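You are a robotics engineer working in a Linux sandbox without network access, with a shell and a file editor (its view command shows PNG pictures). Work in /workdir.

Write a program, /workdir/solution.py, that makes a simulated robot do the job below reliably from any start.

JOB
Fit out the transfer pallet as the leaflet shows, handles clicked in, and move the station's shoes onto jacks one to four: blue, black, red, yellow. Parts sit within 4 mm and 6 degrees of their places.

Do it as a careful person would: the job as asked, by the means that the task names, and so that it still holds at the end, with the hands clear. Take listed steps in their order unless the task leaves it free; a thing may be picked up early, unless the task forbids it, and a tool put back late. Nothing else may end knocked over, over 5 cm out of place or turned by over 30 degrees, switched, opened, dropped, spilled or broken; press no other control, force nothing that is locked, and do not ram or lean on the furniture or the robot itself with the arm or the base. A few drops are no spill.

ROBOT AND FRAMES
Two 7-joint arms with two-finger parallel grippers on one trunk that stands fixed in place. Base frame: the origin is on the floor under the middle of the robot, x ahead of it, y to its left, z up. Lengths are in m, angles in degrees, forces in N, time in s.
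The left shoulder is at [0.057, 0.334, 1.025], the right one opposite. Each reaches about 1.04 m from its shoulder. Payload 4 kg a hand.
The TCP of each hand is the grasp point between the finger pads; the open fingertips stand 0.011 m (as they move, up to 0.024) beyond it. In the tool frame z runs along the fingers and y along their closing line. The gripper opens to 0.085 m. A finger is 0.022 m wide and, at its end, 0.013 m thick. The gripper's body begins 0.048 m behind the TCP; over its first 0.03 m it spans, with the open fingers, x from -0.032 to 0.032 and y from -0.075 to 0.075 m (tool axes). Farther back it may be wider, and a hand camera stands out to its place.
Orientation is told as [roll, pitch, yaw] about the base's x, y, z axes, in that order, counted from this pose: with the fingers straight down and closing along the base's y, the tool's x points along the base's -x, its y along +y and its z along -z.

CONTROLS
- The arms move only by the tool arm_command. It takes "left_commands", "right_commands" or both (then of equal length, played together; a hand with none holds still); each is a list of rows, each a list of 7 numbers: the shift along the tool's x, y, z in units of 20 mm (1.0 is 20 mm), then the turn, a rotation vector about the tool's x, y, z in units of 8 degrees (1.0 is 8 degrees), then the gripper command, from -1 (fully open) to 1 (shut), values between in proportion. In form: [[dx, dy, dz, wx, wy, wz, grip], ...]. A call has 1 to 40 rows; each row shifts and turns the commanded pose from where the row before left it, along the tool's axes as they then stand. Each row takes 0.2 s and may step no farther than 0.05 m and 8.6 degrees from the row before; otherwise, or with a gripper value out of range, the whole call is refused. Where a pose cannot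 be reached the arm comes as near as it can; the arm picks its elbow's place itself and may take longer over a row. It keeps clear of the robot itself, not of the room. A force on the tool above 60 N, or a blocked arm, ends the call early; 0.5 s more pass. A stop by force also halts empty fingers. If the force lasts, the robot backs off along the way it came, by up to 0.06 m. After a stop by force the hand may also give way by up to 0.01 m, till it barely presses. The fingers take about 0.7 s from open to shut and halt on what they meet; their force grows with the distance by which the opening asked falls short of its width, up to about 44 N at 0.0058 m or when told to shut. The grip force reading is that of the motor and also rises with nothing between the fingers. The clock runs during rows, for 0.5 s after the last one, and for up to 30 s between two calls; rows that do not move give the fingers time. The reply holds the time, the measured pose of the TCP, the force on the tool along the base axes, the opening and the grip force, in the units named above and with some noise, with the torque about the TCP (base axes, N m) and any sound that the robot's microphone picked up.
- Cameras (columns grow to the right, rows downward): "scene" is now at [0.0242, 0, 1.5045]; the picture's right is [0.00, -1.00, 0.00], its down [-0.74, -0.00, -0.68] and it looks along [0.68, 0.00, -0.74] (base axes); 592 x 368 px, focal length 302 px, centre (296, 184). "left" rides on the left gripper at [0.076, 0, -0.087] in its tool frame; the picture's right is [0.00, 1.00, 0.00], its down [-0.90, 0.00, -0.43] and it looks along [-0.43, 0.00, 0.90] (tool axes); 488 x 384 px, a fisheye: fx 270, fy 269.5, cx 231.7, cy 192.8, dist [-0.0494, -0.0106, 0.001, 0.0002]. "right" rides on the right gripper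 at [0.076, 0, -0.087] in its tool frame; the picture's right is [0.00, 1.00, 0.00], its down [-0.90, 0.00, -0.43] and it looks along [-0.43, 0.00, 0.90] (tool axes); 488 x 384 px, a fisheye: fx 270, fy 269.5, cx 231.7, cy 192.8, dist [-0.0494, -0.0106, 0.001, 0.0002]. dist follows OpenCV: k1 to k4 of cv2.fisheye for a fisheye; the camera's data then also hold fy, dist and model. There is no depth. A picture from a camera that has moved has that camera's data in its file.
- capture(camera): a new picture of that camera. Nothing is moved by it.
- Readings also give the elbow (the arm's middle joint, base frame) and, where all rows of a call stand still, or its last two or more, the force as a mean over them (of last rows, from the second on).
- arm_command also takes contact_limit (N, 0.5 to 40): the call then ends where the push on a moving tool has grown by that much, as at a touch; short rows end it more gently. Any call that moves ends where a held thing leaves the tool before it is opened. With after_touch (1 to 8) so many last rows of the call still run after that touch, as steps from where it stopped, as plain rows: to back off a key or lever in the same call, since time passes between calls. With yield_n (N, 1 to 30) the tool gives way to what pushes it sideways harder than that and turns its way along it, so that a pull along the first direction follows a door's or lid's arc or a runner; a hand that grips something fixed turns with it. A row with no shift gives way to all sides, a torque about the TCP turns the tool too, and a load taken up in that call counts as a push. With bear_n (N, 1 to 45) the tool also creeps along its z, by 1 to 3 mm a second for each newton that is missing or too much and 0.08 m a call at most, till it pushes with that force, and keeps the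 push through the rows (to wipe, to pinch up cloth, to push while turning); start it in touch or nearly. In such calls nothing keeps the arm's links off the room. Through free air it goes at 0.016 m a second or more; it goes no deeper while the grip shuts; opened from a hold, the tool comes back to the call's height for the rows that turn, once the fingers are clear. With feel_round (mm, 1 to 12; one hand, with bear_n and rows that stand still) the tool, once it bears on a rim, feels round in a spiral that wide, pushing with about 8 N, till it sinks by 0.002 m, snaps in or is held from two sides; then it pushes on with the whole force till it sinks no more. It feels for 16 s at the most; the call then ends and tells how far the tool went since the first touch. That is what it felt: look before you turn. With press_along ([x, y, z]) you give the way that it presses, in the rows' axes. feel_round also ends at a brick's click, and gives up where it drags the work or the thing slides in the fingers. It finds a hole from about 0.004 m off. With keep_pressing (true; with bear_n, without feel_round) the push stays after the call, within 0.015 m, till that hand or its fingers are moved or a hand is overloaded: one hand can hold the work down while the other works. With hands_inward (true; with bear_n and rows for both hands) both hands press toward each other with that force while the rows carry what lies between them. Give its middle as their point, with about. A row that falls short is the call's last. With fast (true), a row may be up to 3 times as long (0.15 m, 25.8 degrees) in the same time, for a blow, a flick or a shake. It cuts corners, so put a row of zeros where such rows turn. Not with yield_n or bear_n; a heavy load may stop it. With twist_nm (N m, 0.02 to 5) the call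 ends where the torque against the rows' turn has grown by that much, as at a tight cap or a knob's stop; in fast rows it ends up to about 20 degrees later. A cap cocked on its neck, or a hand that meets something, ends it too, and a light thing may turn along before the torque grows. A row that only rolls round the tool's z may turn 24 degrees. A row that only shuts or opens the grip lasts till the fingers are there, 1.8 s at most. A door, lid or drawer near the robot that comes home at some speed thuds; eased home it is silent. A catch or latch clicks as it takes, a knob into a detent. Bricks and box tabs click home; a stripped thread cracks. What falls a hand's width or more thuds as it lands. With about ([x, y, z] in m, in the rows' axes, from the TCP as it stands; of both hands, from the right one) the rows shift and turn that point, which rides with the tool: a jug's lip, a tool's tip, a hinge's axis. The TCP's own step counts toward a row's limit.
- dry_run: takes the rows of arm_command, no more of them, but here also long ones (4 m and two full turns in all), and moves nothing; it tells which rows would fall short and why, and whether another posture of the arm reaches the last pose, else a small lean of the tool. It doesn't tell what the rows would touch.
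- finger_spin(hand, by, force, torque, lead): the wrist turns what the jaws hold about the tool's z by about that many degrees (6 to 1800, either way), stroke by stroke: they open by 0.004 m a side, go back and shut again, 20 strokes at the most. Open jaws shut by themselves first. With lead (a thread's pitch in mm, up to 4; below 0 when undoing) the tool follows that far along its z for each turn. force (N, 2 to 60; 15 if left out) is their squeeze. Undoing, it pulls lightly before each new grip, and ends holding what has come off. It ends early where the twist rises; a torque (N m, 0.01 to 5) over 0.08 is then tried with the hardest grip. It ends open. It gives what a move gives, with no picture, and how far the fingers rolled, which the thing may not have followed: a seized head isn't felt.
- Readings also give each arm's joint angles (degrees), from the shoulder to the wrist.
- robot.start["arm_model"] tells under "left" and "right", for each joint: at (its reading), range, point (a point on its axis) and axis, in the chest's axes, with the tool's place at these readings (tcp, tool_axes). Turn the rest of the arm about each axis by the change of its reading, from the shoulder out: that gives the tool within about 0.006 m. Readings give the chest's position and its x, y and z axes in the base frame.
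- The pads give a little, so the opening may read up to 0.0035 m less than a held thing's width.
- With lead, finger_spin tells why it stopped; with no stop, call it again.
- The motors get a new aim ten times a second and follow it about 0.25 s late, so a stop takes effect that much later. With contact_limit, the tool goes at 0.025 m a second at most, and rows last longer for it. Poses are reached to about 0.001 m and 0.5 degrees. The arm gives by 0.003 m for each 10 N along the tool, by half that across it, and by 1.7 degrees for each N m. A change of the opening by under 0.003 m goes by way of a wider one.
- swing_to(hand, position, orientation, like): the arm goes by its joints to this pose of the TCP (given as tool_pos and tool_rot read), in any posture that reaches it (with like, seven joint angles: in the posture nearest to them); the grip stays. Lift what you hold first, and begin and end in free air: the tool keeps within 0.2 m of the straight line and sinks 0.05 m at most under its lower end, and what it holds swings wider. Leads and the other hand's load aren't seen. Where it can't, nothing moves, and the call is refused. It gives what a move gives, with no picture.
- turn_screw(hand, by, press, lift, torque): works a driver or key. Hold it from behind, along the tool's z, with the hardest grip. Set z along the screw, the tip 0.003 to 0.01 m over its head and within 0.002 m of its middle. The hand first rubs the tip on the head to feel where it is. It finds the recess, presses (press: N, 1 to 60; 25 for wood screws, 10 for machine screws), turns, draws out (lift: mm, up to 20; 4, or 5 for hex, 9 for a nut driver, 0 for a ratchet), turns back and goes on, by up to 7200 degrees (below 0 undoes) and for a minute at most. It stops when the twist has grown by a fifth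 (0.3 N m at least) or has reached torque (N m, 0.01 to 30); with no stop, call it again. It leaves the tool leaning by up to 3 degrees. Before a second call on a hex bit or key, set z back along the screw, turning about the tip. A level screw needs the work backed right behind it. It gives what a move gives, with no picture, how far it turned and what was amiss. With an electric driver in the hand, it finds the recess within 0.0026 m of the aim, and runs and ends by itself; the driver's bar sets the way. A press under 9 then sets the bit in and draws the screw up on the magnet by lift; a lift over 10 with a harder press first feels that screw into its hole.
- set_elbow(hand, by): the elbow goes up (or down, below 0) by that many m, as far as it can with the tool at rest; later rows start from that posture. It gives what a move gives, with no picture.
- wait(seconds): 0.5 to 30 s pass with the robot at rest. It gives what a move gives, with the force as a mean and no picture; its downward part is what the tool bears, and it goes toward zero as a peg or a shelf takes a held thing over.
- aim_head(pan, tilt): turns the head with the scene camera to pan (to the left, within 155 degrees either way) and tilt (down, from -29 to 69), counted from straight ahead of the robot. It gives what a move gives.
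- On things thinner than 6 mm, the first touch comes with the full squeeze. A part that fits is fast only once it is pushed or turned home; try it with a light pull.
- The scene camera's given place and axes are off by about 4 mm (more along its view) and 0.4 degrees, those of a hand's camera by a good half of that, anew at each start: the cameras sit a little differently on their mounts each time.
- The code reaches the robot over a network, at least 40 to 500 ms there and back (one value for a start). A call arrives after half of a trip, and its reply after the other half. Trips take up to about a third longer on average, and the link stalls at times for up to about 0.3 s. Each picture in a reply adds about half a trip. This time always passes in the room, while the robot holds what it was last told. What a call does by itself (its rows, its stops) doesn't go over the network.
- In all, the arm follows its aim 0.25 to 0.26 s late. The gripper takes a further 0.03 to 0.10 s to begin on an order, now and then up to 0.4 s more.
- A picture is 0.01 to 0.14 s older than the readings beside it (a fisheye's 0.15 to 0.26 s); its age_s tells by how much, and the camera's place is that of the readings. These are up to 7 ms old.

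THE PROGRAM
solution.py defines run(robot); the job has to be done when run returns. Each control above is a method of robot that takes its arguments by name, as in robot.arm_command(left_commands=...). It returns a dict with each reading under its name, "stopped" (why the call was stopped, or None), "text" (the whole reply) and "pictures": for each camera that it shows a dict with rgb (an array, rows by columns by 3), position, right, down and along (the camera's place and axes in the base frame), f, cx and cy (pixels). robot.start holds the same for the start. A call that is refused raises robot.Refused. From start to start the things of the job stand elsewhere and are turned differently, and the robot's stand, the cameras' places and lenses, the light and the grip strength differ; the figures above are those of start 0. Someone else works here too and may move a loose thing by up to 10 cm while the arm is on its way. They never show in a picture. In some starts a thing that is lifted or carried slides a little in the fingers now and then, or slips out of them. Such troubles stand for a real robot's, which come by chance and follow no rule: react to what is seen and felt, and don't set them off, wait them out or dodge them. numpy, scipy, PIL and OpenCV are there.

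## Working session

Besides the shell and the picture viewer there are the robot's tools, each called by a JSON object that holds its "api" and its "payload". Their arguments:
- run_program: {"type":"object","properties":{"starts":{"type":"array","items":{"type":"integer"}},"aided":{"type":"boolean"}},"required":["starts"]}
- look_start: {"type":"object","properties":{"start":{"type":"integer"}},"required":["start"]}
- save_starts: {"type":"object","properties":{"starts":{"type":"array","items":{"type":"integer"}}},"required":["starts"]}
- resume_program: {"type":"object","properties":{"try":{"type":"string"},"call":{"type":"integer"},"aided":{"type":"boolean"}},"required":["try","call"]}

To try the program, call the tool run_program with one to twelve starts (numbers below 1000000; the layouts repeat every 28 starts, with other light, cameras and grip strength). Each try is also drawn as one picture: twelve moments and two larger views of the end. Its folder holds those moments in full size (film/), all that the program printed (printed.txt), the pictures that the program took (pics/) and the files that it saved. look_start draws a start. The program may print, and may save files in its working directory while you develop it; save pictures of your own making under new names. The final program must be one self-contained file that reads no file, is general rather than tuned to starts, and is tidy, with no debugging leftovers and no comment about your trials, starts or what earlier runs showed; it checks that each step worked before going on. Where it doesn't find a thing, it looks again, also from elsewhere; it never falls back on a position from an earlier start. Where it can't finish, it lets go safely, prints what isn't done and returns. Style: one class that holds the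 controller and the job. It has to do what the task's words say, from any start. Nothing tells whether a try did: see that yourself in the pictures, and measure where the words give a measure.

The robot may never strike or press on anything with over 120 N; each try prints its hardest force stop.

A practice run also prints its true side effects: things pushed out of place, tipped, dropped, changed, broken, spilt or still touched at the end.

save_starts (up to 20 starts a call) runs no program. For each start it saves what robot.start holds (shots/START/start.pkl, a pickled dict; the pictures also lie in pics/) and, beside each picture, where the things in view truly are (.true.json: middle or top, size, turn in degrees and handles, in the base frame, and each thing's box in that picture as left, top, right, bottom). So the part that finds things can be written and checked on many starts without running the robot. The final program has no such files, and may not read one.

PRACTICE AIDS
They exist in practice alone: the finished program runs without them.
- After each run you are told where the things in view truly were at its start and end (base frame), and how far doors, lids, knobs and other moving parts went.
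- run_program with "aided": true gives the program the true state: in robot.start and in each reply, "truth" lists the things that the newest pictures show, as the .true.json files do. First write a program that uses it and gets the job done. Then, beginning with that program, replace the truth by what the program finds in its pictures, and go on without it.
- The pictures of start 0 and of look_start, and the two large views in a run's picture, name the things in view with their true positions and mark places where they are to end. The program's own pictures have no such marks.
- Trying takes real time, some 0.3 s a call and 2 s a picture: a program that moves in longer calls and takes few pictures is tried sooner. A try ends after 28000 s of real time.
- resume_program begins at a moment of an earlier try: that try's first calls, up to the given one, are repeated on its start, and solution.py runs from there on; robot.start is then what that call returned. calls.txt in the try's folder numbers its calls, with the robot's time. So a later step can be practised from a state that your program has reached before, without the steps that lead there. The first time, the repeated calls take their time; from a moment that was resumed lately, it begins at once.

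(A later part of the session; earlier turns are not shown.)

```bash
cd /workdir && ls && ls src dev runs && wc -l src/*.py dev/*.py && cat src/00* src/10_geometry.py
```

```text
dev
pics
runs
shots
solution.py
src
start0
view
dev:
build.py
common.py
draw.py
e1.py
e2.py
e3.py
e4.py
fitshoe.py
fitshoe2.py
fitshoe3.py
geo.py
hull.py
hullviews.pkl
lib0.py
mount0_left.pkl
mount0_right.pkl
s1.py
shoe0.py
shoe_table.txt
shoe_table0.txt
show.py
t1.py
t10.py
t2.py
t3.py
t4.py
t5.py
t6.py
t7.py
t8.py
t9.py
world8.pkl

runs:
002_start1
004_start0
005_start0
006_start0
007_start0
010_start1
010_start11
010_start14
010_start2
010_start3
010_start8

src:
10_geometry.py
20_models.py
30_vision.py
35_find.py
40_arm.py
  186 src/10_geometry.py
  118 src/20_models.py
  266 src/30_vision.py
   57 src/35_find.py
   60 src/40_arm.py
    4 dev/build.py
   11 dev/common.py
   34 dev/draw.py
   28 dev/e1.py
   11 dev/e2.py
   63 dev/e3.py
   79 dev/e4.py
   48 dev/fitshoe.py
   21 dev/fitshoe2.py
   47 dev/fitshoe3.py
   30 dev/geo.py
   39 dev/hull.py
   71 dev/lib0.py
   39 dev/s1.py
   23 dev/shoe0.py
   17 dev/show.py
   13 dev/t1.py
   16 dev/t10.py
   53 dev/t2.py
   12 dev/t3.py
   17 dev/t4.py
   31 dev/t5.py
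   12 dev/t6.py
   14 dev/t7.py
    9 dev/t8.py
   47 dev/t9.py
 1476 total
"""Fits out the shoe transfer pallet: handles, jack posts, toe rests, then the four shoes.

Every thing has a small mesh. It is found by colour in the hand cameras' pictures and placed exactly by
fitting the mesh's edges. A part goes to its place in one hand, or from hand to hand where one arm
cannot do both ends of the move. Poses are 4 x 4 matrices in metres; meshes are drawn in millimetres.
"""
from functools import lru_cache
from itertools import product
from types import SimpleNamespace

import cv2
import numpy as np
from scipy.ndimage import gaussian_filter, maximum_filter
from scipy.spatial import ConvexHull
from scipy.spatial.transform import Rotation

MM = 0.001
UP = np.array([0.0, 0.0, 1.0])


# ---------------------------------------------------------------- poses

def pose(position=(0, 0, 0), rotation=np.eye(3)):
    """One pose or, like most of the helpers below, a whole array of them."""
    matrix = np.zeros(np.broadcast_shapes(np.shape(position)[:-1], np.shape(rotation)[:-2]) + (4, 4))
    matrix[..., :3, :3], matrix[..., :3, 3], matrix[..., 3, 3] = rotation, position, 1
    return matrix


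def turn(axes, *degrees):
    angles = np.stack(np.broadcast_arrays(*degrees), axis=-1)
    return Rotation.from_euler(axes, angles.reshape(-1, len(axes)), degrees=True).as_matrix().reshape(*angles.shape[:-1], 3, 3)


def spin(vector):
    return Rotation.from_rotvec(vector).as_matrix()


def spin_of(rotation):
    return Rotation.from_matrix(rotation).as_rotvec()


def inverse(frame):
    return pose(-(frame[..., None, :3, 3] @ frame[..., :3, :3])[..., 0, :], frame[..., :3, :3].swapaxes(-1, -2))


def carry(frame, points):
    origin = frame[..., :3, 3].reshape(*frame.shape[:-2], *[1] * (np.ndim(points) - 1), 3)
    return np.asarray(points) @ frame[..., :3, :3].swapaxes(-1, -2) + origin


def shifted(frame, by):
    return pose(frame[..., :3, 3] + by, frame[..., :3, :3])


def backed(tool, distance):
    return shifted(tool, -distance * tool[..., :3, 2])


def unit(vectors):
    return vectors / (np.linalg.norm(vectors, axis=-1, keepdims=True) + 1e-12)


def apart(a, b):
    """Distance (m) and angle (degrees) between two poses."""
    return np.linalg.norm(a[:3, 3] - b[:3, 3]), np.degrees(np.linalg.norm(spin_of(a[:3, :3].T @ b[:3, :3])))


def pointing(tilt, azimuth=0.0, twist=0.0):
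    """Tool axes tilted from straight down toward the azimuth; with no twist the camera is on top."""
    return turn('ZY', azimuth, -tilt) @ np.diag([1.0, -1.0, -1.0]) @ turn('z', twist)


def directions(count):
    """Unit vectors spread evenly over the sphere, from straight up to straight down."""
    z, around = np.linspace(1, -1, count), np.arange(count) * np.pi * (3 - 5 ** 0.5)
    return np.c_[np.sqrt(1 - z * z) * np.cos(around), np.sqrt(1 - z * z) * np.sin(around), z]


WAYS = directions(150)
ATTITUDES = turn('ZYZ', np.arange(0, 360, 15)[:, None], -np.degrees(np.arccos(WAYS[:, 2])),
                 -np.degrees(np.arctan2(WAYS[:, 1], WAYS[:, 0]))).reshape(-1, 3, 3)


# ---------------------------------------------------------------- meshes

PAINTS = ('wood', 'room', 'red', 'orange', 'yellow', 'green', 'mint', 'blue', 'black', 'slate', 'steel', 'grey', 'white',
          'navy', 'leather')


def loft(rings, paint):
    """Closed solid through rings of points; paint is one colour or one for each patch between the rings."""
    rings = np.asarray(rings, float)
    count, around = rings.shape[:2]
    paint = np.broadcast_to(paint, (count - 1, around))
    faces = []
    for i, k in product(range(count - 1), range(around)):
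        a, b, c, d = rings[i, k], rings[i, (k + 1) % around], rings[i + 1, (k + 1) % around], rings[i + 1, k]
        faces += [((a, b, c), paint[i, k]), ((a, c, d), paint[i, k])]
    for k in range(around):
        faces.append(((rings[0].mean(0), rings[0, (k + 1) % around], rings[0, k]), paint[0, k]))
        faces.append(((rings[-1].mean(0), rings[-1, k], rings[-1, (k + 1) % around]), paint[-1, k]))
    outward = sum(np.linalg.det(corners) for corners, _ in faces) > 0
    return [(corners if outward else corners[::-1], colour) for corners, colour in faces]


def rectangle(length, width, x=0.0, y=0.0):
    return np.array([(-1, -1), (1, -1), (1, 1), (-1, 1)]) * (length / 2, width / 2) + (x, y)


def circle(diameter, x=0.0, y=0.0):
    angles = np.arange(12) * np.pi / 6
    return np.c_[np.cos(angles), np.sin(angles)] * diameter * 0.508 + (x, y)


def level(outline, z):
    return np.c_[outline, np.full(len(outline), z)]


def prism(outline, bottom, top, paint):
    return loft([level(outline, bottom), level(outline, top)], paint)


def mark(outline, z, paint):
    """A flat patch that faces up."""
    ring = level(outline, z)
    return [((ring.mean(0), ring[k - 1], ring[k]), paint) for k in range(len(ring))]


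def mesh(*solids, grain=4.0):
    """Triangles, points along their edges and points spread over the surface, all in metres."""
    faces = [face for solid in solids for face in solid]
    corners = np.array([face[0] for face in faces])
    normals = np.cross(corners[:, 1] - corners[:, 0], corners[:, 2] - corners[:, 0])
    areas = np.linalg.norm(normals, axis=1) / 2
    real = areas > 1e-3
    corners, normals, areas = corners[real], unit(normals[real]), areas[real]
    paints = np.array([PAINTS.index(face[1]) for face in faces])[real]
    shared = {}
    for face, k in product(range(len(corners)), range(3)):
        ends = sorted(tuple(end) for end in corners[face, [k - 1, k]].round(3))
        shared.setdefault(tuple(ends), []).append(face)
    points, tangents, sides, sharp = [], [], [], []
    for (a, b), pair in shared.items():
        first, second = pair[0], pair[-1]
        facing = normals[first] @ normals[second]
        marked = first == second or paints[first] != paints[second] or facing < 0.6
        if marked or facing < 0.99999:
            step = np.subtract(b, a)
            count = max(1, round(np.linalg.norm(step) / (0.6 * grain)))
            points += [a + step * (i + 0.5) / count for i in range(count)]
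            tangents += [unit(step)] * count
            sides += [(first, second)] * count
            sharp += [marked] * count
    chance = np.random.default_rng(0)
    owner = np.searchsorted(np.cumsum(areas), np.arange(0.5, areas.sum() / grain ** 2) * grain ** 2)
    skin = np.einsum('nk,nkd->nd', chance.dirichlet((1, 1, 1), len(owner)), corners[owner])
    vertices = np.unique(corners.reshape(-1, 3).round(3), axis=0)
    probes = thinned(skin, 200)
    shown = [np.maximum(normals[owner[probes]] @ way, 0) * ~hidden(way, skin[probes] * MM, corners * MM) for way in WAYS]
    return SimpleNamespace(
        corners=corners * MM, normals=normals, paints=paints, vertices=vertices * MM,
        middle=(vertices.min(0) + vertices.max(0)) / 2 * MM, radius=np.linalg.norm(np.ptp(vertices, axis=0)) / 2 * MM,
        edge=np.array(points) * MM, tangents=np.array(tangents), sides=np.array(sides), sharp=np.array(sharp),
        skin=np.r_[skin, vertices] * MM, probes=(skin[probes] * MM).astype(np.float32), probe_paints=paints[owner[probes]],
        shown=np.array(shown, np.float32) / np.sum(shown, axis=1).mean())


def thinned(points, count):
    """Indices of so many points that lie far from one another."""
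    chosen, distance = [0], np.full(len(points), np.inf)
    for _ in range(min(count, len(points)) - 1):
        distance = np.minimum(distance, np.linalg.norm(points - points[chosen[-1]], axis=1))
        chosen.append(distance.argmax())
    return np.array(chosen)


def hidden(eye, points, corners, slack=0.0012):
    """Which points lie behind a triangle as seen from the eye."""
    a, b, c = (corners - eye).transpose(1, 0, 2)
    volume = np.einsum('ij,ij->i', a, np.cross(b, c))
    a, b, c, volume = (value[volume < 0] for value in (a, b, c, volume))
    rays = points - eye
    rays = rays - slack * unit(rays)
    u, v, w = (rays @ (np.cross(p, q) / volume[:, None]).T for p, q in ((b, c), (c, a), (a, b)))
    return ((u > 0) & (v > 0) & (w > 0) & (u + v + w > 1)).any(axis=1)cat: 'src/00*': No such file or directory
```

```bash
cd /workdir && cat src/20_models.py && cat dev/shoe_table.txt && cat dev/build.py dev/common.py
```

```text
# ---------------------------------------------------------------- the things

BAYS = (132, 44, -44, -132)             # y of jacks one to four on the pallet and on the station
POST_X, REST_X, HANDLE_Y, LEG_X = 58, -58, 197, 40
PALLET_HEIGHT, RACK_HEIGHT, STATION_HEIGHT = 24, 18, 6
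SOCKET_DEPTH, STATION_SINK, PLATE_TOP = 14, 10.5, 49
SHOE_ORDER = ('blue', 'black', 'red', 'yellow')

# A lasted shoe, sole up, from toe to heel, with its origin at the thimble's mouth. For each section: x, then
# (y, z) of the insole's edge, the feather edge, the widest place, the flank, the collar and the top's edge on
# one side, and y of the same six on the other side.
SHOE_SECTIONS = np.array([
@@SHOE@@])


def shoe_solids(colour):
    rings = []
    for x, *rest in SHOE_SECTIONS:
        outer, heights, inner = rest[:12:2], rest[1:12:2], rest[12:]
        ring = list(zip(inner[::-1], heights[::-1])) + list(zip(outer, heights))
        rings.append([(x, y, z) for y, z in ring])
    crown = ['mint' if x > -47 else colour for x in SHOE_SECTIONS[:-1, 0]]
    sole = ['white' if -140 < x < 20 else 'grey' for x in SHOE_SECTIONS[:-1, 0]]
    paint = [[top, colour, colour, colour, 'grey', middle, 'grey', colour, colour, colour, top, top]
             for top, middle in zip(crown, sole)]
    thimble = [(corners[::-1], black) for corners, black in mark(circle(7.5), -0.1, 'black')]
    return [loft(rings, paint), thimble]


def post_solids(x=0.0, y=0.0, z=0.0):
    """A jack post; the origin of each small part is the middle of its foot."""
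    solids = [prism(rectangle(28, 19, x, y), z, z + 40, 'navy'), prism(rectangle(68, 36, x, y), z + 40, z + 49, 'steel'),
              loft([level(circle(across, x, y), z + up) for across, up in ((6, 49), (6, 65), (3, 67))], 'steel')]
    for side in (-1, 1):
        solids.append(loft([level(rectangle(41, 7.4, x, y + side * 14.2), z + 49.05),
                            level(rectangle(41, 3.4, x, y + side * 16.2), z + 56)], 'steel'))
    return solids


def rest_solids(x=0.0, y=0.0, z=0.0, paint='green'):
    return [prism(rectangle(12, 18, x, y), z, z + 89, paint), prism(rectangle(12, 30, x, y), z + 89, z + 97, 'slate')]


def handle_solids():
    bar = [level(rectangle(96 - 2 * cut, 14 - 2 * cut), z) for cut, z in ((1.5, 46), (0, 47.5), (0, 59.5), (1.5, 61))]
    return [loft(bar, 'orange')] + [prism(circle(10, x), 0, 46, 'slate') for x in (-LEG_X, LEG_X)]


def pallet_solids():
    """Its origin is the middle of its top."""
    holes = [rectangle(29, 20, POST_X, y) for y in BAYS] + [rectangle(13, 19, REST_X, y) for y in BAYS]
    holes += [circle(11, x, y) for x in (-LEG_X, LEG_X) for y in (-HANDLE_Y, HANDLE_Y)]
    return [prism(rectangle(184, 430), -PALLET_HEIGHT, 0, 'steel'), mark(rectangle(10, 354, -83), 0.05, 'yellow'),
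            *(mark(hole, 0.05, 'slate') for hole in holes)]


def station_solids():
    """Its origin is on its plate, between the jacks and the toe rests."""
    solids = [prism(rectangle(178, 343, 7.5), -STATION_HEIGHT, 0, 'slate')]
    for y in BAYS:
        solids += post_solids(POST_X, y, -STATION_SINK) + rest_solids(REST_X, y, -STATION_SINK, 'grey')
    return solids


@lru_cache(maxsize=None)
def shape_of(name):
    """The mesh of a part, of a fixture, or of a shoe by its paint."""
    if name in PAINTS:
        return mesh(*shoe_solids(name), grain=5.0)
    if name == 'rack':
        return mesh(prism(rectangle(50, 783), -RACK_HEIGHT, 0, 'slate'), grain=8.0)
    solids = {'handle': handle_solids, 'post': post_solids, 'rest': rest_solids, 'pallet': pallet_solids, 'station': station_solids}
    return mesh(*solids[name](), grain=6.0 if name in ('pallet', 'station') else 3.0)


# ---------------------------------------------------------------- the hands

CAMERA = pose((0.076, 0.0, -0.087), turn('YZ', -25.5, 90))
WIDEST = 0.085


def fingertip(width):
    """How far the fingertips stand beyond the TCP at an opening."""
    return (np.sqrt(57.1 ** 2 - (width / MM / 2 - 5) ** 2) - 32) * MM


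@lru_cache(maxsize=None)
def hand_blocks(opening):
    """The hand at an opening (whole mm) as boxes in the tool frame: their frames and half sizes, pads first."""
    half, tip = opening / 2, fingertip(opening * MM) / MM
    joint = np.array([half + 7.8, tip - 44.7])
    knuckle, root, drive = joint + (17.9, -6.3), np.array([12.7, -76.7]), np.array([30.6, -83.2])
    swing = np.arctan2(37.6, 43.0) - np.arctan2(*(joint - root))
    elbow = drive + turn('z', np.degrees(swing))[:2, :2] @ (31.5, -3.8)
    bars = [((half + 3.5, tip - 34), (half + 3.5, tip - 3.5), 3.5, 11), ((half + 8.5, tip - 8), (half + 15, tip - 38), 4.5, 7.5),
            (joint, knuckle, 6, 8), (root, joint, 6.5, 19.5), (elbow, elbow + (6, 47), 7, 14), (drive, elbow, 7, 9)]
    blocks = []
    for (start, end, thick, wide), side in product(bars, (1, -1)):
        start, end = np.multiply(start, (side, 1)), np.multiply(end, (side, 1))
        lean = -np.degrees(np.arctan2(*(end - start)))
        blocks.append((pose(np.r_[0, (start + end) / 2] * MM, turn('x', lean)),
                       (wide, thick, np.linalg.norm(end - start) / 2 + thick)))
    blocks += [(pose((0, 0, -0.075)), (30, 36, 16)), (pose((0, 0, -0.118)), (39, 41, 27)),
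               (pose((0, 0, -0.240)), (47, 47, 95)), (pose((0.056, 0, -0.152)), (19, 48, 17)),
               (CAMERA @ pose((0, 0, -0.017)), (20, 20, 16)), (pose((0.052, 0, -0.116)), (22, 14, 12))]
    return np.array([frame for frame, _ in blocks]), np.array([size for _, size in blocks]) * MM


@lru_cache(maxsize=None)
def hand_shape(opening):
    """The boxes' triangles, and points on their corners and edges."""
    frames, halves = hand_blocks(opening)
    cube = np.array([corners for corners, _ in prism(rectangle(2, 2), -1, 1, 'black')])
    corners = np.concatenate([carry(frame, cube * half) for frame, half in zip(frames, halves)])
    lattice = np.array(list(product((-1, 1), (-1, 1), np.linspace(-1, 1, 4))))
    skin = np.concatenate([carry(frame, lattice * half) for frame, half in zip(frames, halves)])
    return SimpleNamespace(corners=corners, paints=np.full(len(corners), PAINTS.index('black')), skin=skin)
    [-148.3, 7.8, 75.5, 9.8, 75, 11.1, 68.7, 11.3, 63.6, 10.9, 60, 9.7, 59.5, 6.7, 4.7, 3.7, 4.1, 4.9, 5.8],
    [-145.6, 7.7, 77.8, 16.8, 76.4, 18.1, 69.8, 18, 62.6, 15.7, 56.8, 12.3, 56.1, 6.9, -2.2, -3.5, -2.5, 0.5, 3.3],
    [-139.5, 7.1, 80.3, 22.3, 78.2, 24.8, 70.8, 24.4, 61.6, 19.5, 53.8, 13.7, 53.9, 6.6, -8.5, -11.4, -9.5, -4.2, 0.7],
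    [-130.9, 12.9, 82.7, 26.4, 80.5, 29.1, 72, 27.6, 61.7, 21.5, 53, 14.1, 52.5, -0.2, -13.6, -17.7, -14.4, -8.2, -1],
    [-118.6, 17.5, 84.7, 29.3, 82.8, 32.8, 74.1, 30.3, 61.5, 23, 52, 13.8, 51.5, -7.2, -19.3, -24.1, -20.2, -12.5, -3.1],
    [-104.1, 20, 85.9, 30.2, 84.5, 34.8, 75.2, 31.5, 61.5, 23.3, 52.2, 13.1, 50.8, -13.2, -23.5, -28.9, -24.8, -15.9, -5.6],
    [-89.7, 19.9, 85.7, 29.5, 84.6, 34.2, 74.8, 30.8, 60.2, 21.4, 50.5, 11.3, 48.9, -16.1, -25.8, -30.9, -27.3, -17.3, -6.9],
    [-75.3, 18, 84.8, 27.1, 83.6, 31.4, 73.4, 27.6, 56.9, 19.2, 46, 10.1, 42.3, -16.7, -26, -30.6, -26.4, -17.4, -7.7],
    [-61.7, 13, 83.2, 21.7, 82.7, 25.9, 70.9, 23.1, 51.6, 15.8, 33.9, 8.9, 25.1, -14.6, -23.9, -28.7, -24.7, -16.3, -8.5],
    [-52.5, 9.3, 81.9, 16.8, 81.4, 21.4, 69.6, 19.6, 47.3, 12.8, 22.1, 10.3, 4, -12.4, -21.7, -26.5, -22.8, -14.2, -11.2],
    [-44.2, 7.4, 80.7, 14.8, 80.5, 19.2, 68.3, 18.2, 46.2, 11, 19.2, 8.7, 0, -10.9, -20.6, -24.9, -21.6, -12.2, -9.6],
    [-30.3, 7.4, 79.9, 15, 79.7, 18.5, 68.1, 18.3, 47.1, 12.3, 25.4, 8.6, 0, -9.4, -18.9, -22.5, -20.4, -12.6, -8.9],
    [-15.5, 9.2, 81, 17.6, 80.7, 20, 68.1, 20, 51.2, 14.6, 33.9, 8.7, 0, -9.7, -19, -22, -21.1, -14.8, -8.9],
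    [-0.8, 9.7, 82, 19.1, 81.5, 21.4, 68.2, 21.4, 54.2, 17.2, 41.7, 8.8, 0, -9.4, -19.1, -22.4, -22.2, -17.3, -9.1],
    [8.9, 7.4, 82, 18.5, 81.5, 20.6, 68.2, 20.5, 54.2, 16.5, 42.3, 8.7, 0, -7.1, -18.3, -21.4, -21.2, -16.7, -9.1],
    [17.2, 3.8, 82.2, 16.7, 81.5, 18.4, 68.2, 17.8, 53.3, 14.1, 38.1, 8.9, 0, -3.9, -16.4, -18.6, -18.2, -14.1, -9.3],
    [24.6, 0.3, 82.5, 12.9, 81.6, 14.7, 68.3, 13.8, 51.3, 10.5, 34.2, 5.2, 0, -0.3, -12.7, -14.6, -13.7, -10.8, -5.7],
    [28.3, 0.3, 82, 8, 81.7, 9.2, 68.4, 8.5, 50.4, 5.5, 32.4, 1.3, 22.7, -0.3, -7.6, -8.8, -8.4, -5.8, -2],
    [31.2, 0.3, 80.3, 1.8, 80.2, 2, 68.5, 1.7, 49.5, 1, 34.6, 0.5, 33.7, -0.3, -1.3, -1.5, -1.9, -1, -0.5]import sys,glob; sys.path.insert(0,'/workdir/dev')
from common import text
fs=sorted(glob.glob('/workdir/src/*.py'))
open('/workdir/solution.py','w').write('\n'.join(text(f) for f in fs+['/workdir/dev/'+a for a in sys.argv[1:]]))
import sys,glob,pickle,os,json,time
def text(f):
    s=open(f).read()
    if '@@SHOE@@' in s: s=s.replace('@@SHOE@@',open('/workdir/dev/shoe_table.txt').read().rstrip())
    return s
def srcs(*names):
    g=sys._getframe(1).f_globals
    for f in sorted(glob.glob('/workdir/src/*.py')):
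        if not names or any(n in f for n in names): exec(compile(text(f),f,'exec'),g)
    exec(compile(open('/workdir/dev/draw.py').read(),'draw.py','exec'),g)
def load(f): return pickle.load(open(f,'rb'))
```

```bash
cd /workdir && cat src/30_vision.py src/35_find.py
```

```text
# ---------------------------------------------------------------- pictures

WOOD = np.array([160.0, 130.0, 92.0])


def ramp(value, low, high):
    return np.clip((value - low) / (high - low), 0, 1)


def likenesses(image):
    """For each of the PAINTS, how much each pixel looks like it (0 to 255)."""
    hue, saturation, value = cv2.split(cv2.cvtColor(cv2.GaussianBlur(image, (0, 0), 0.7) / 255, cv2.COLOR_RGB2HSV))

    def near(centre, full, none):
        return ramp(np.abs((hue - centre + 180) % 360 - 180), none, full)

    lit, pale = ramp(value, 0.06, 0.14), ramp(saturation, 0.36, 0.24)
    dim = ramp(saturation * value, 0.13, 0.08)
    maps = {
        'wood': near(33, 8, 14) * ramp(saturation, 0.22, 0.32) * ramp(saturation, 0.72, 0.62) * ramp(value, 0.15, 0.28),
        'room': np.full_like(hue, 0.75),
        'red': near(355, 12, 20) * ramp(saturation, 0.40, 0.55) * lit,
        'orange': near(18, 8, 13) * ramp(saturation, 0.52, 0.64) * ramp(value, 0.25, 0.4),
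        'yellow': near(44, 8, 13) * ramp(saturation, 0.56, 0.68) * lit,
        'green': near(120, 30, 50) * ramp(saturation, 0.30, 0.48) * lit,
        'mint': near(145, 30, 50) * ramp(saturation, 0.12, 0.24) * lit,
        'blue': near(222, 20, 35) * ramp(saturation, 0.28, 0.45) * ramp(value, 0.03, 0.08),
        'black': dim * ramp(value, 0.34, 0.20),
        'slate': dim * ramp(value, 0.52, 0.40),
        'steel': pale * ramp(value, 0.28, 0.46),
        'grey': pale * ramp(value, 0.18, 0.32),
        'white': pale * ramp(value, 0.36, 0.56)}
    maps['navy'] = np.maximum(maps['blue'], maps['black'])
    maps['leather'] = np.max([maps[colour] for colour in SHOE_ORDER], axis=0)
    return np.array([(255 * maps[paint]).astype(np.uint8) for paint in PAINTS])


def woody(image):
    hue, saturation, value = cv2.split(cv2.cvtColor(image / 255, cv2.COLOR_RGB2HSV))
    return (np.abs(hue - 34) < 9) & (saturation > 0.28) & (saturation < 0.58) & (value > 0.25)


def develop(picture, gain):
    """A picture without its lens's distortion, its colours balanced on the bench's wood where enough of that shows."""
    image = picture['rgb'].astype(np.float32)
    lens = np.array([[picture['f'], 0, picture['cx']], [0, picture.get('fy', picture['f']), picture['cy']], [0, 0, 1]])
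    valid = np.ones(image.shape[:2], np.uint8)
    wood = woody(image)
    if wood.mean() > 0.04:
        gain = (WOOD / np.median(image[wood], axis=0)).astype(np.float32)
    if 'dist' in picture:
        flat = np.array([[lens[0, 0], 0, 330], [0, lens[0, 0], 225], [0, 0, 1]])
        maps = cv2.fisheye.initUndistortRectifyMap(lens, np.array(picture['dist'], float), np.eye(3), flat, (660, 440), cv2.CV_32FC1)
        image, valid, lens = cv2.remap(image, *maps, cv2.INTER_CUBIC), cv2.remap(valid, *maps, cv2.INTER_NEAREST), flat
        valid &= cv2.circle(np.zeros_like(valid), (330, 225), int(1.3 * flat[0, 0]), 1, -1)
    image = np.maximum(image, 0) * gain
    valid = cv2.erode(valid, np.ones((5, 5)), borderValue=0) > 0
    patches, labels, sizes, _ = cv2.connectedComponentsWithStats(cv2.erode(woody(image).astype(np.uint8), np.ones((3, 3))))
    bench = np.zeros(valid.shape, np.uint8)
    large = np.isin(labels, [k for k in range(1, patches) if sizes[k, cv2.CC_STAT_AREA] > 150])
    if large.any():
        cv2.fillConvexPoly(bench, cv2.convexHull(cv2.findNonZero(large.astype(np.uint8))), 1)
    return SimpleNamespace(image=image, focal=lens[0, 0], centre=lens[:2, 2], valid=valid, gain=gain,
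                           ground=1 - bench, colours=likenesses(image))


def pixels_of(view, local):
    return local[..., :2] / np.maximum(local[..., 2:], 0.002) * view.focal + view.centre.astype(local.dtype)


def project(view, points):
    """Pixels of base-frame points; the view's frame has x to the right, y down and z along the sight."""
    return pixels_of(view, carry(inverse(view.frame), points))


def cells_of(view, local):
    """Flat indices of the pixels that show points of the view's frame; those outside land on its invalid border."""
    rows, columns = view.valid.shape
    pixels = pixels_of(view, local) + 0.5
    return np.clip(pixels[..., 1], 0, rows - 1).astype(np.int32) * columns + np.clip(pixels[..., 0], 0, columns - 1).astype(np.int32)


def in_sight(view, points, slack=0.004):
    local = carry(inverse(view.frame), points)
    return (local[..., 2] > 0.01) & (local[..., 2] < view.depth.ravel()[cells_of(view, local)] + slack)


def expect(view, things):
    """Draws the known things and the hands into a view: how far off they are and how well they explain each pixel."""
    placed = [(thing.shape, thing.frame) for thing in things if thing.frame is not None] + view.hands
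    corners = np.concatenate([carry(inverse(view.frame) @ frame, shape.corners) for shape, frame in placed])
    paints = np.concatenate([shape.paints for shape, _ in placed])
    normals = np.cross(corners[:, 1] - corners[:, 0], corners[:, 2] - corners[:, 0])
    offsets = (normals * corners[:, 0]).sum(axis=1)
    outlines = (16 * pixels_of(view, corners)).astype(np.int32)
    drawn = np.flatnonzero((offsets < 0) & (corners[..., 2].min(axis=1) > 0.004) & (outlines.max(axis=1) > 0).all(axis=1)
                           & (outlines.min(axis=1) < 16 * np.array(view.valid.shape[::-1])).all(axis=1))
    face = np.full(view.valid.shape, len(corners), np.int32)
    for k in drawn[np.argsort(-corners[drawn, :, 2].max(axis=1))].tolist():
        cv2.fillConvexPoly(face, outlines[k], k, cv2.LINE_4, 4)
    planes = np.r_[normals / np.minimum(offsets, -1e-15)[:, None], [(0, 0, 0.1)]].astype(np.float32)
    across, down = ((np.arange(size, dtype=np.float32) - np.float32(middle)) / np.float32(view.focal)
                    for size, middle in zip(face.shape[::-1], view.centre))
    nearness = planes[:, 0][face] * across + planes[:, 1][face] * down[:, None] + planes[:, 2][face]
    depth = np.maximum(1 / np.maximum(nearness, 0.1), np.r_[corners[..., 2].min(axis=1), 0].astype(np.float32)[face])
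    view.depth = cv2.erode(np.where(view.valid, depth, np.float32(0)), np.ones((3, 3)))
    paint = np.where(face < len(corners), np.r_[paints, 0][face], view.ground)
    view.explained = np.take_along_axis(view.colours, paint[None], 0)[0]
    return view


# ---------------------------------------------------------------- finding a thing by its colours

def evidence(views, shape, frames):
    """For each pose, how much better the mesh explains the pixels it covers, and how much of it shows; 1 is a whole view."""
    gained, covered = np.zeros((2, len(frames)))
    for view in views:
        local = (inverse(view.frame) @ frames).astype(np.float32)
        eye = carry(inverse(frames), view.frame[:3, 3]) - shape.middle
        points = carry(local, shape.probes)
        cells = cells_of(view, points)
        weight = shape.shown[(eye @ WAYS.T).argmax(axis=1)] * (points[..., 2] < view.depth.ravel()[cells] + 0.006)
        gain = view.colours.ravel()[cells + shape.probe_paints * view.valid.size].astype(np.float32) - view.explained.ravel()[cells]
        gained += (weight * (gain / 255 - 0.08)).sum(axis=1)
        covered += weight.sum(axis=1)
    return gained, covered


def climb(merit, starts, middle, errors, rounds=(60, 30, 16, 10, 6, 4, 3)):
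    """Improves the best of many starting poses by trying ever smaller random changes; returns the best few."""
    chance = np.random.default_rng(len(starts))
    frames, merits = starts, merit(starts)
    for number, keep in enumerate(rounds):
        frames = frames[np.argsort(-merits)[:keep]]
        steps = chance.normal(size=(len(frames), 20 + 8 * number, 6)) * errors * 0.75 ** number
        steps[:, 0] = 0
        centres = carry(frames, middle)[:, None]
        turns = spin(steps[..., 3:].reshape(-1, 3)).reshape(*steps.shape[:2], 3, 3)
        tried = pose(centres + steps[..., :3], turns) @ pose(-centres) @ frames[:, None]
        scores = merit(tried.reshape(-1, 4, 4)).reshape(steps.shape[:2])
        frames, merits = tried[np.arange(len(frames)), scores.argmax(axis=1)], scores.max(axis=1)
    return frames[np.argsort(-merits)]


def clusters(views, paints, grid, spread, count):
    """The places in a grid of points where most views show one of the paints and nothing known accounts for it."""
    votes, voters = np.zeros((2, *grid.shape[:3]), np.float32)
    for view in views:
        fresh = np.maximum(view.colours[[PAINTS.index(paint) for paint in paints]].max(axis=0).astype(np.float32) - view.explained, 0)
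        local = carry(inverse(view.frame), grid)
        cells = cells_of(view, local)
        seen = (local[..., 2] > 0.02) & (local[..., 2] < view.depth.ravel()[cells])
        votes += seen * np.sqrt(cv2.blur(fresh / 255, (5, 5)).ravel()[cells].clip(0, 1))
        voters += seen
    density = gaussian_filter((votes / (voters + 0.7)) ** 4, spread, mode='nearest')
    peaks = (density == maximum_filter(density, 5)) & (density > 0.002)
    return grid[peaks][np.argsort(-density[peaks])[:count]]


# ---------------------------------------------------------------- placing a thing by its edges

def sample(image, pixels):
    return cv2.remap(image, pixels.astype(np.float32), None, cv2.INTER_LINEAR, borderMode=cv2.BORDER_REPLICATE)


def edge_matches(view, shape, frame, reach):
    """Pairs the visible edges of a mesh with edges in the picture that lie within reach pixels across them."""
    eye = carry(inverse(frame), view.frame[:3, 3])
    facing = (np.einsum('ij,ij->i', shape.normals, eye - shape.corners[:, 0]) > 0)[shape.sides]
    index = np.flatnonzero((facing[:, 0] != facing[:, 1]) | (shape.sharp & facing[:, 0]))
    index = index[in_sight(view, carry(frame, shape.edge[index]))]
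    index = index[~hidden(eye, shape.edge[index], shape.corners)]
    if not len(index):
        return None
    points, facing = carry(frame, shape.edge[index]), facing[index]
    near = np.where(facing[:, 0], shape.sides[index, 0], shape.sides[index, 1])
    far = shape.sides[index].sum(axis=1) - near
    pixels = project(view, points)
    along = project(view, points + MM * shape.tangents[index] @ frame[:3, :3].T) - pixels
    normals = unit(along[:, ::-1] * (1, -1))
    inward = project(view, points + 0.05 * (carry(frame, shape.corners[near].mean(axis=1)) - points)) - pixels
    normals *= -np.sign(np.einsum('ij,ij->i', normals, inward) + 1e-12)[:, None]
    offsets = np.arange(-reach - 2, reach + 2.1, 0.5)
    line = pixels[:, None] + offsets[:, None] * normals[:, None]
    profile = sum(sample(view.image, line + side * unit(along)[:, None]) for side in (-1, 0, 1)) / 3
    strength = np.linalg.norm(profile[:, 2:] - profile[:, :-2], axis=2)[:, 3:-3]
    inner, outer = np.zeros((2, *line.shape[:2]))
    for paint in set(shape.paints[near]) | set(shape.paints[far]):
        likeness = sample(view.colours[paint], line) / 255
        inner[shape.paints[near] == paint] = likeness[shape.paints[near] == paint]
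        outer[shape.paints[far] == paint] = likeness[shape.paints[far] == paint]
    beyond = np.where((facing.all(axis=1) & (near != far))[:, None], outer[:, 8:], 1 - inner[:, 8:])
    likely = (0.1 + 0.9 * inner[:, :-8]) * (0.4 + 0.6 * beyond)
    offsets = offsets[4:-4]
    merit = np.sqrt(strength) * likely * np.exp(-0.5 * (offsets / (0.9 * reach)) ** 2)
    merit[:, 1:-1] *= (strength[:, 1:-1] >= strength[:, :-2]) & (strength[:, 1:-1] >= strength[:, 2:])
    best, row = 1 + merit[:, 1:-1].argmax(axis=1), np.arange(len(index))
    before, peak, after = (strength[row, best + k] for k in (-1, 0, 1))
    miss = offsets[best] + np.clip(0.25 * (after - before) / (2 * peak - before - after + 1e-6), -0.25, 0.25)
    slope = np.stack([((project(view, points + 0.1 * MM * axis) - pixels) * normals).sum(axis=1) for axis in np.eye(3)], 1)
    scale = view.focal * MM / np.linalg.norm(points - view.frame[:3, 3], axis=1)
    return SimpleNamespace(index=index, points=points, slope=slope / (0.1 * MM), miss=miss, scale=scale,
                           weight=ramp(peak, 3, 14) * likely[row, best] * (merit[row, best] > 0),
                           length=np.minimum(np.linalg.norm(along, axis=1) / scale, 1))


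def robust(found, reach):
    """Least-squares weights of edge matches that discount the far ones."""
    return found.weight * found.length / (1 + (found.miss / max(0.5, 0.35 * reach)) ** 2) ** 1.5


def nudged(frame, twist, axes):
    """The frame shifted along and turned about the given axes."""
    return axes @ pose(twist[:3], spin(twist[3:])) @ inverse(axes) @ frame


def twist_rows(found, axes):
    local = found.slope @ axes[:3, :3]
    return np.c_[local, np.cross(carry(inverse(axes), found.points), local)]


def leeway(*values):
    """Expected errors: three shifts in mm and three turns in degrees."""
    return np.r_[np.multiply(values[:3], MM), np.radians(values[3:])]


def fit(views, shape, start, errors, axes=None, reaches=(8, 6, 4, 3, 2, 2)):
    """Moves a mesh onto its edges in the views. Returns the pose and the share of its edges that agree."""
    axes = pose(carry(start, shape.middle)) if axes is None else axes
    frame, twist, agreeing = start, np.zeros(6), 0.0
    for reach in reaches:
        matches = [found for found in (edge_matches(view, shape, frame, reach) for view in views) if found]
        if not matches:
            return frame, 0.0
        normal, gradient = np.diag(errors ** -2.0), -twist / errors ** 2
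        for found in matches:
            rows, weight = twist_rows(found, shifted(axes, axes[:3, :3] @ twist[:3])), robust(found, reach)
            normal, gradient = normal + rows.T * weight @ rows, gradient + rows.T * weight @ found.miss
        twist = twist + np.linalg.solve(normal, gradient)
        frame = nudged(start, twist, axes)
        agreeing = (sum((found.length * np.sqrt(found.weight) * (np.abs(found.miss) < 0.8 + 0.4 * found.scale)).sum() for found in matches)
                    / (5 + sum(found.length.sum() for found in matches)))
    return frame, agreeing


def calibrate(views, shape, start):
    """Fits a level mesh and the mounting of the cameras together. Returns the mesh's pose and each camera's error."""
    cameras = sorted({view.camera for view in views})
    errors = np.r_[leeway(30, 30, 10, 0.02, 0.02, 5), np.tile(leeway(2.5, 2.5, 2.5, 0.3, 0.3, 0.3), len(cameras)),
                   np.tile(leeway(0.4, 0.4, 0.4, 0.06, 0.06, 0.06), len(views))]
    axes, state = pose(start[:3, 3]), np.zeros(len(errors))
    blocks = np.arange(len(errors)).reshape(-1, 6)
    for reach in (14, 10, 7, 5, 3, 2, 2, 2):
        normal, gradient = np.diag(errors ** -2.0), -state / errors ** 2
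        for view, own in zip(views, blocks[1 + len(cameras):]):
            mount, trial = blocks[1 + cameras.index(view.camera)], SimpleNamespace(**vars(view))
            trial.frame = nudged(view.frame, state[mount] + state[own], view.frame)
            found = edge_matches(trial, shape, nudged(start, state[:6], axes), reach)
            if found:
                rows, weight = np.zeros((len(found.miss), len(errors))), robust(found, reach)
                rows[:, :6] = twist_rows(found, axes)
                rows[:, mount] = rows[:, own] = -twist_rows(found, trial.frame)
                normal, gradient = normal + rows.T * weight @ rows, gradient + rows.T * weight @ found.miss
        state = state + np.linalg.solve(normal, gradient)
    return nudged(start, state[:6], axes), {camera: pose(state[own[:3]], spin(state[own[3:]])) for camera, own in zip(cameras, blocks[1:])}

# ---------------------------------------------------------------- searching the bench

TELLTALES = {'shoe': ('red', 'yellow', 'blue', 'white', 'mint'), 'handle': ('orange',), 'rest': ('green',), 'post': ('steel', 'navy')}


def nearest_views(views, point, count=5):
    """The closest views that show the neighbourhood of a point."""
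    around = point + 0.02 * WAYS[:75:5]
    showing = [view for view in views if in_sight(view, around).mean() > 0.3]
    return sorted(showing, key=lambda view: np.linalg.norm(view.frame[:3, 3] - point))[:count]


def judged(views, shape, frame, agreeing):
    """A pose with its quality: about 1 where colours and edges all agree, below SURE where the thing is not there."""
    gained, covered = (value[0] for value in evidence(views, shape, frame[None]))
    return SimpleNamespace(frame=frame, gained=gained, covered=covered, agreeing=agreeing,
                           quality=0.5 * gained / (covered + 0.1) + 0.6 * agreeing)


def refine(views, shape, start, upright=False, reaches=(8, 6, 4, 3, 2, 2)):
    """Fits a thing near a pose. With upright, it is set exactly so if it stands nearly so."""
    frame, agreeing = fit(views, shape, start, leeway(6, 6, 6, 8, 8, 8), reaches=reaches)
    if upright and frame[2, 2] > 0.99:
        level_axes = turn('z', np.degrees(np.arctan2(frame[1, 0], frame[0, 0])))
        straight = pose(carry(frame, shape.middle), level_axes) @ pose(-shape.middle)
        straight, share = fit(views, shape, straight, leeway(3, 3, 3, 0.3, 0.3, 5), reaches=(3, 2, 2))
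        if share > agreeing - 0.06:
            frame, agreeing = straight, share
    return judged(views, shape, frame, agreeing)


def find_fixture(views, shape, height, region):
    """A level thing that faces the robot, with its origin at a height and within (x from, x to, y from, y to)."""
    places = list(product(np.arange(*region[:2], 0.02), np.arange(*region[2:], 0.03), [height]))
    starts = pose(np.array(places)[:, None], turn('z', np.arange(-20, 21, 10))).reshape(-1, 4, 4)
    best = climb(lambda frames: evidence(views, shape, frames)[0], starts, shape.middle, leeway(10, 15, 0, 0, 0, 3))[0]
    return judged(views, shape, *fit(views, shape, best, leeway(20, 20, 1, 0.05, 0.05, 4), reaches=(12, 8, 5, 3, 2)))


def find_near(views, shape, point, paint, bench, upright):
    """The best pose, in any attitude, of a thing that shows a paint at about that point."""
    views = nearest_views(views, point)
    if not views:
        return None
    own = shape.probe_paints == PAINTS.index('leather' if paint in SHOE_ORDER else paint)
    outline = shape.vertices[thinned(shape.vertices, 30)]

    def merit(frames):
        lowest = carry(frames, outline)[..., 2].min(axis=1)
        return evidence(views, shape, frames)[0] - len(views) * (ramp(lowest - bench, 0, -0.03) + 0.3 * ramp(lowest - bench, 0.025, 0.15))

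    starts = pose(point, ATTITUDES) @ pose(-shape.probes[own].mean(axis=0))
    resting = shifted(starts, UP * (bench - carry(starts, outline)[..., 2].min(axis=1))[:, None])
    spread = 3 + 80 * shape.radius
    frames = climb(merit, np.r_[starts[::2], resting], shape.middle, leeway(spread, spread, spread, 9, 9, 9))
    return max((refine(views, shape, frame, upright) for frame in frames), key=lambda found: found.quality * max(found.covered, 0.01) ** 0.5)
```

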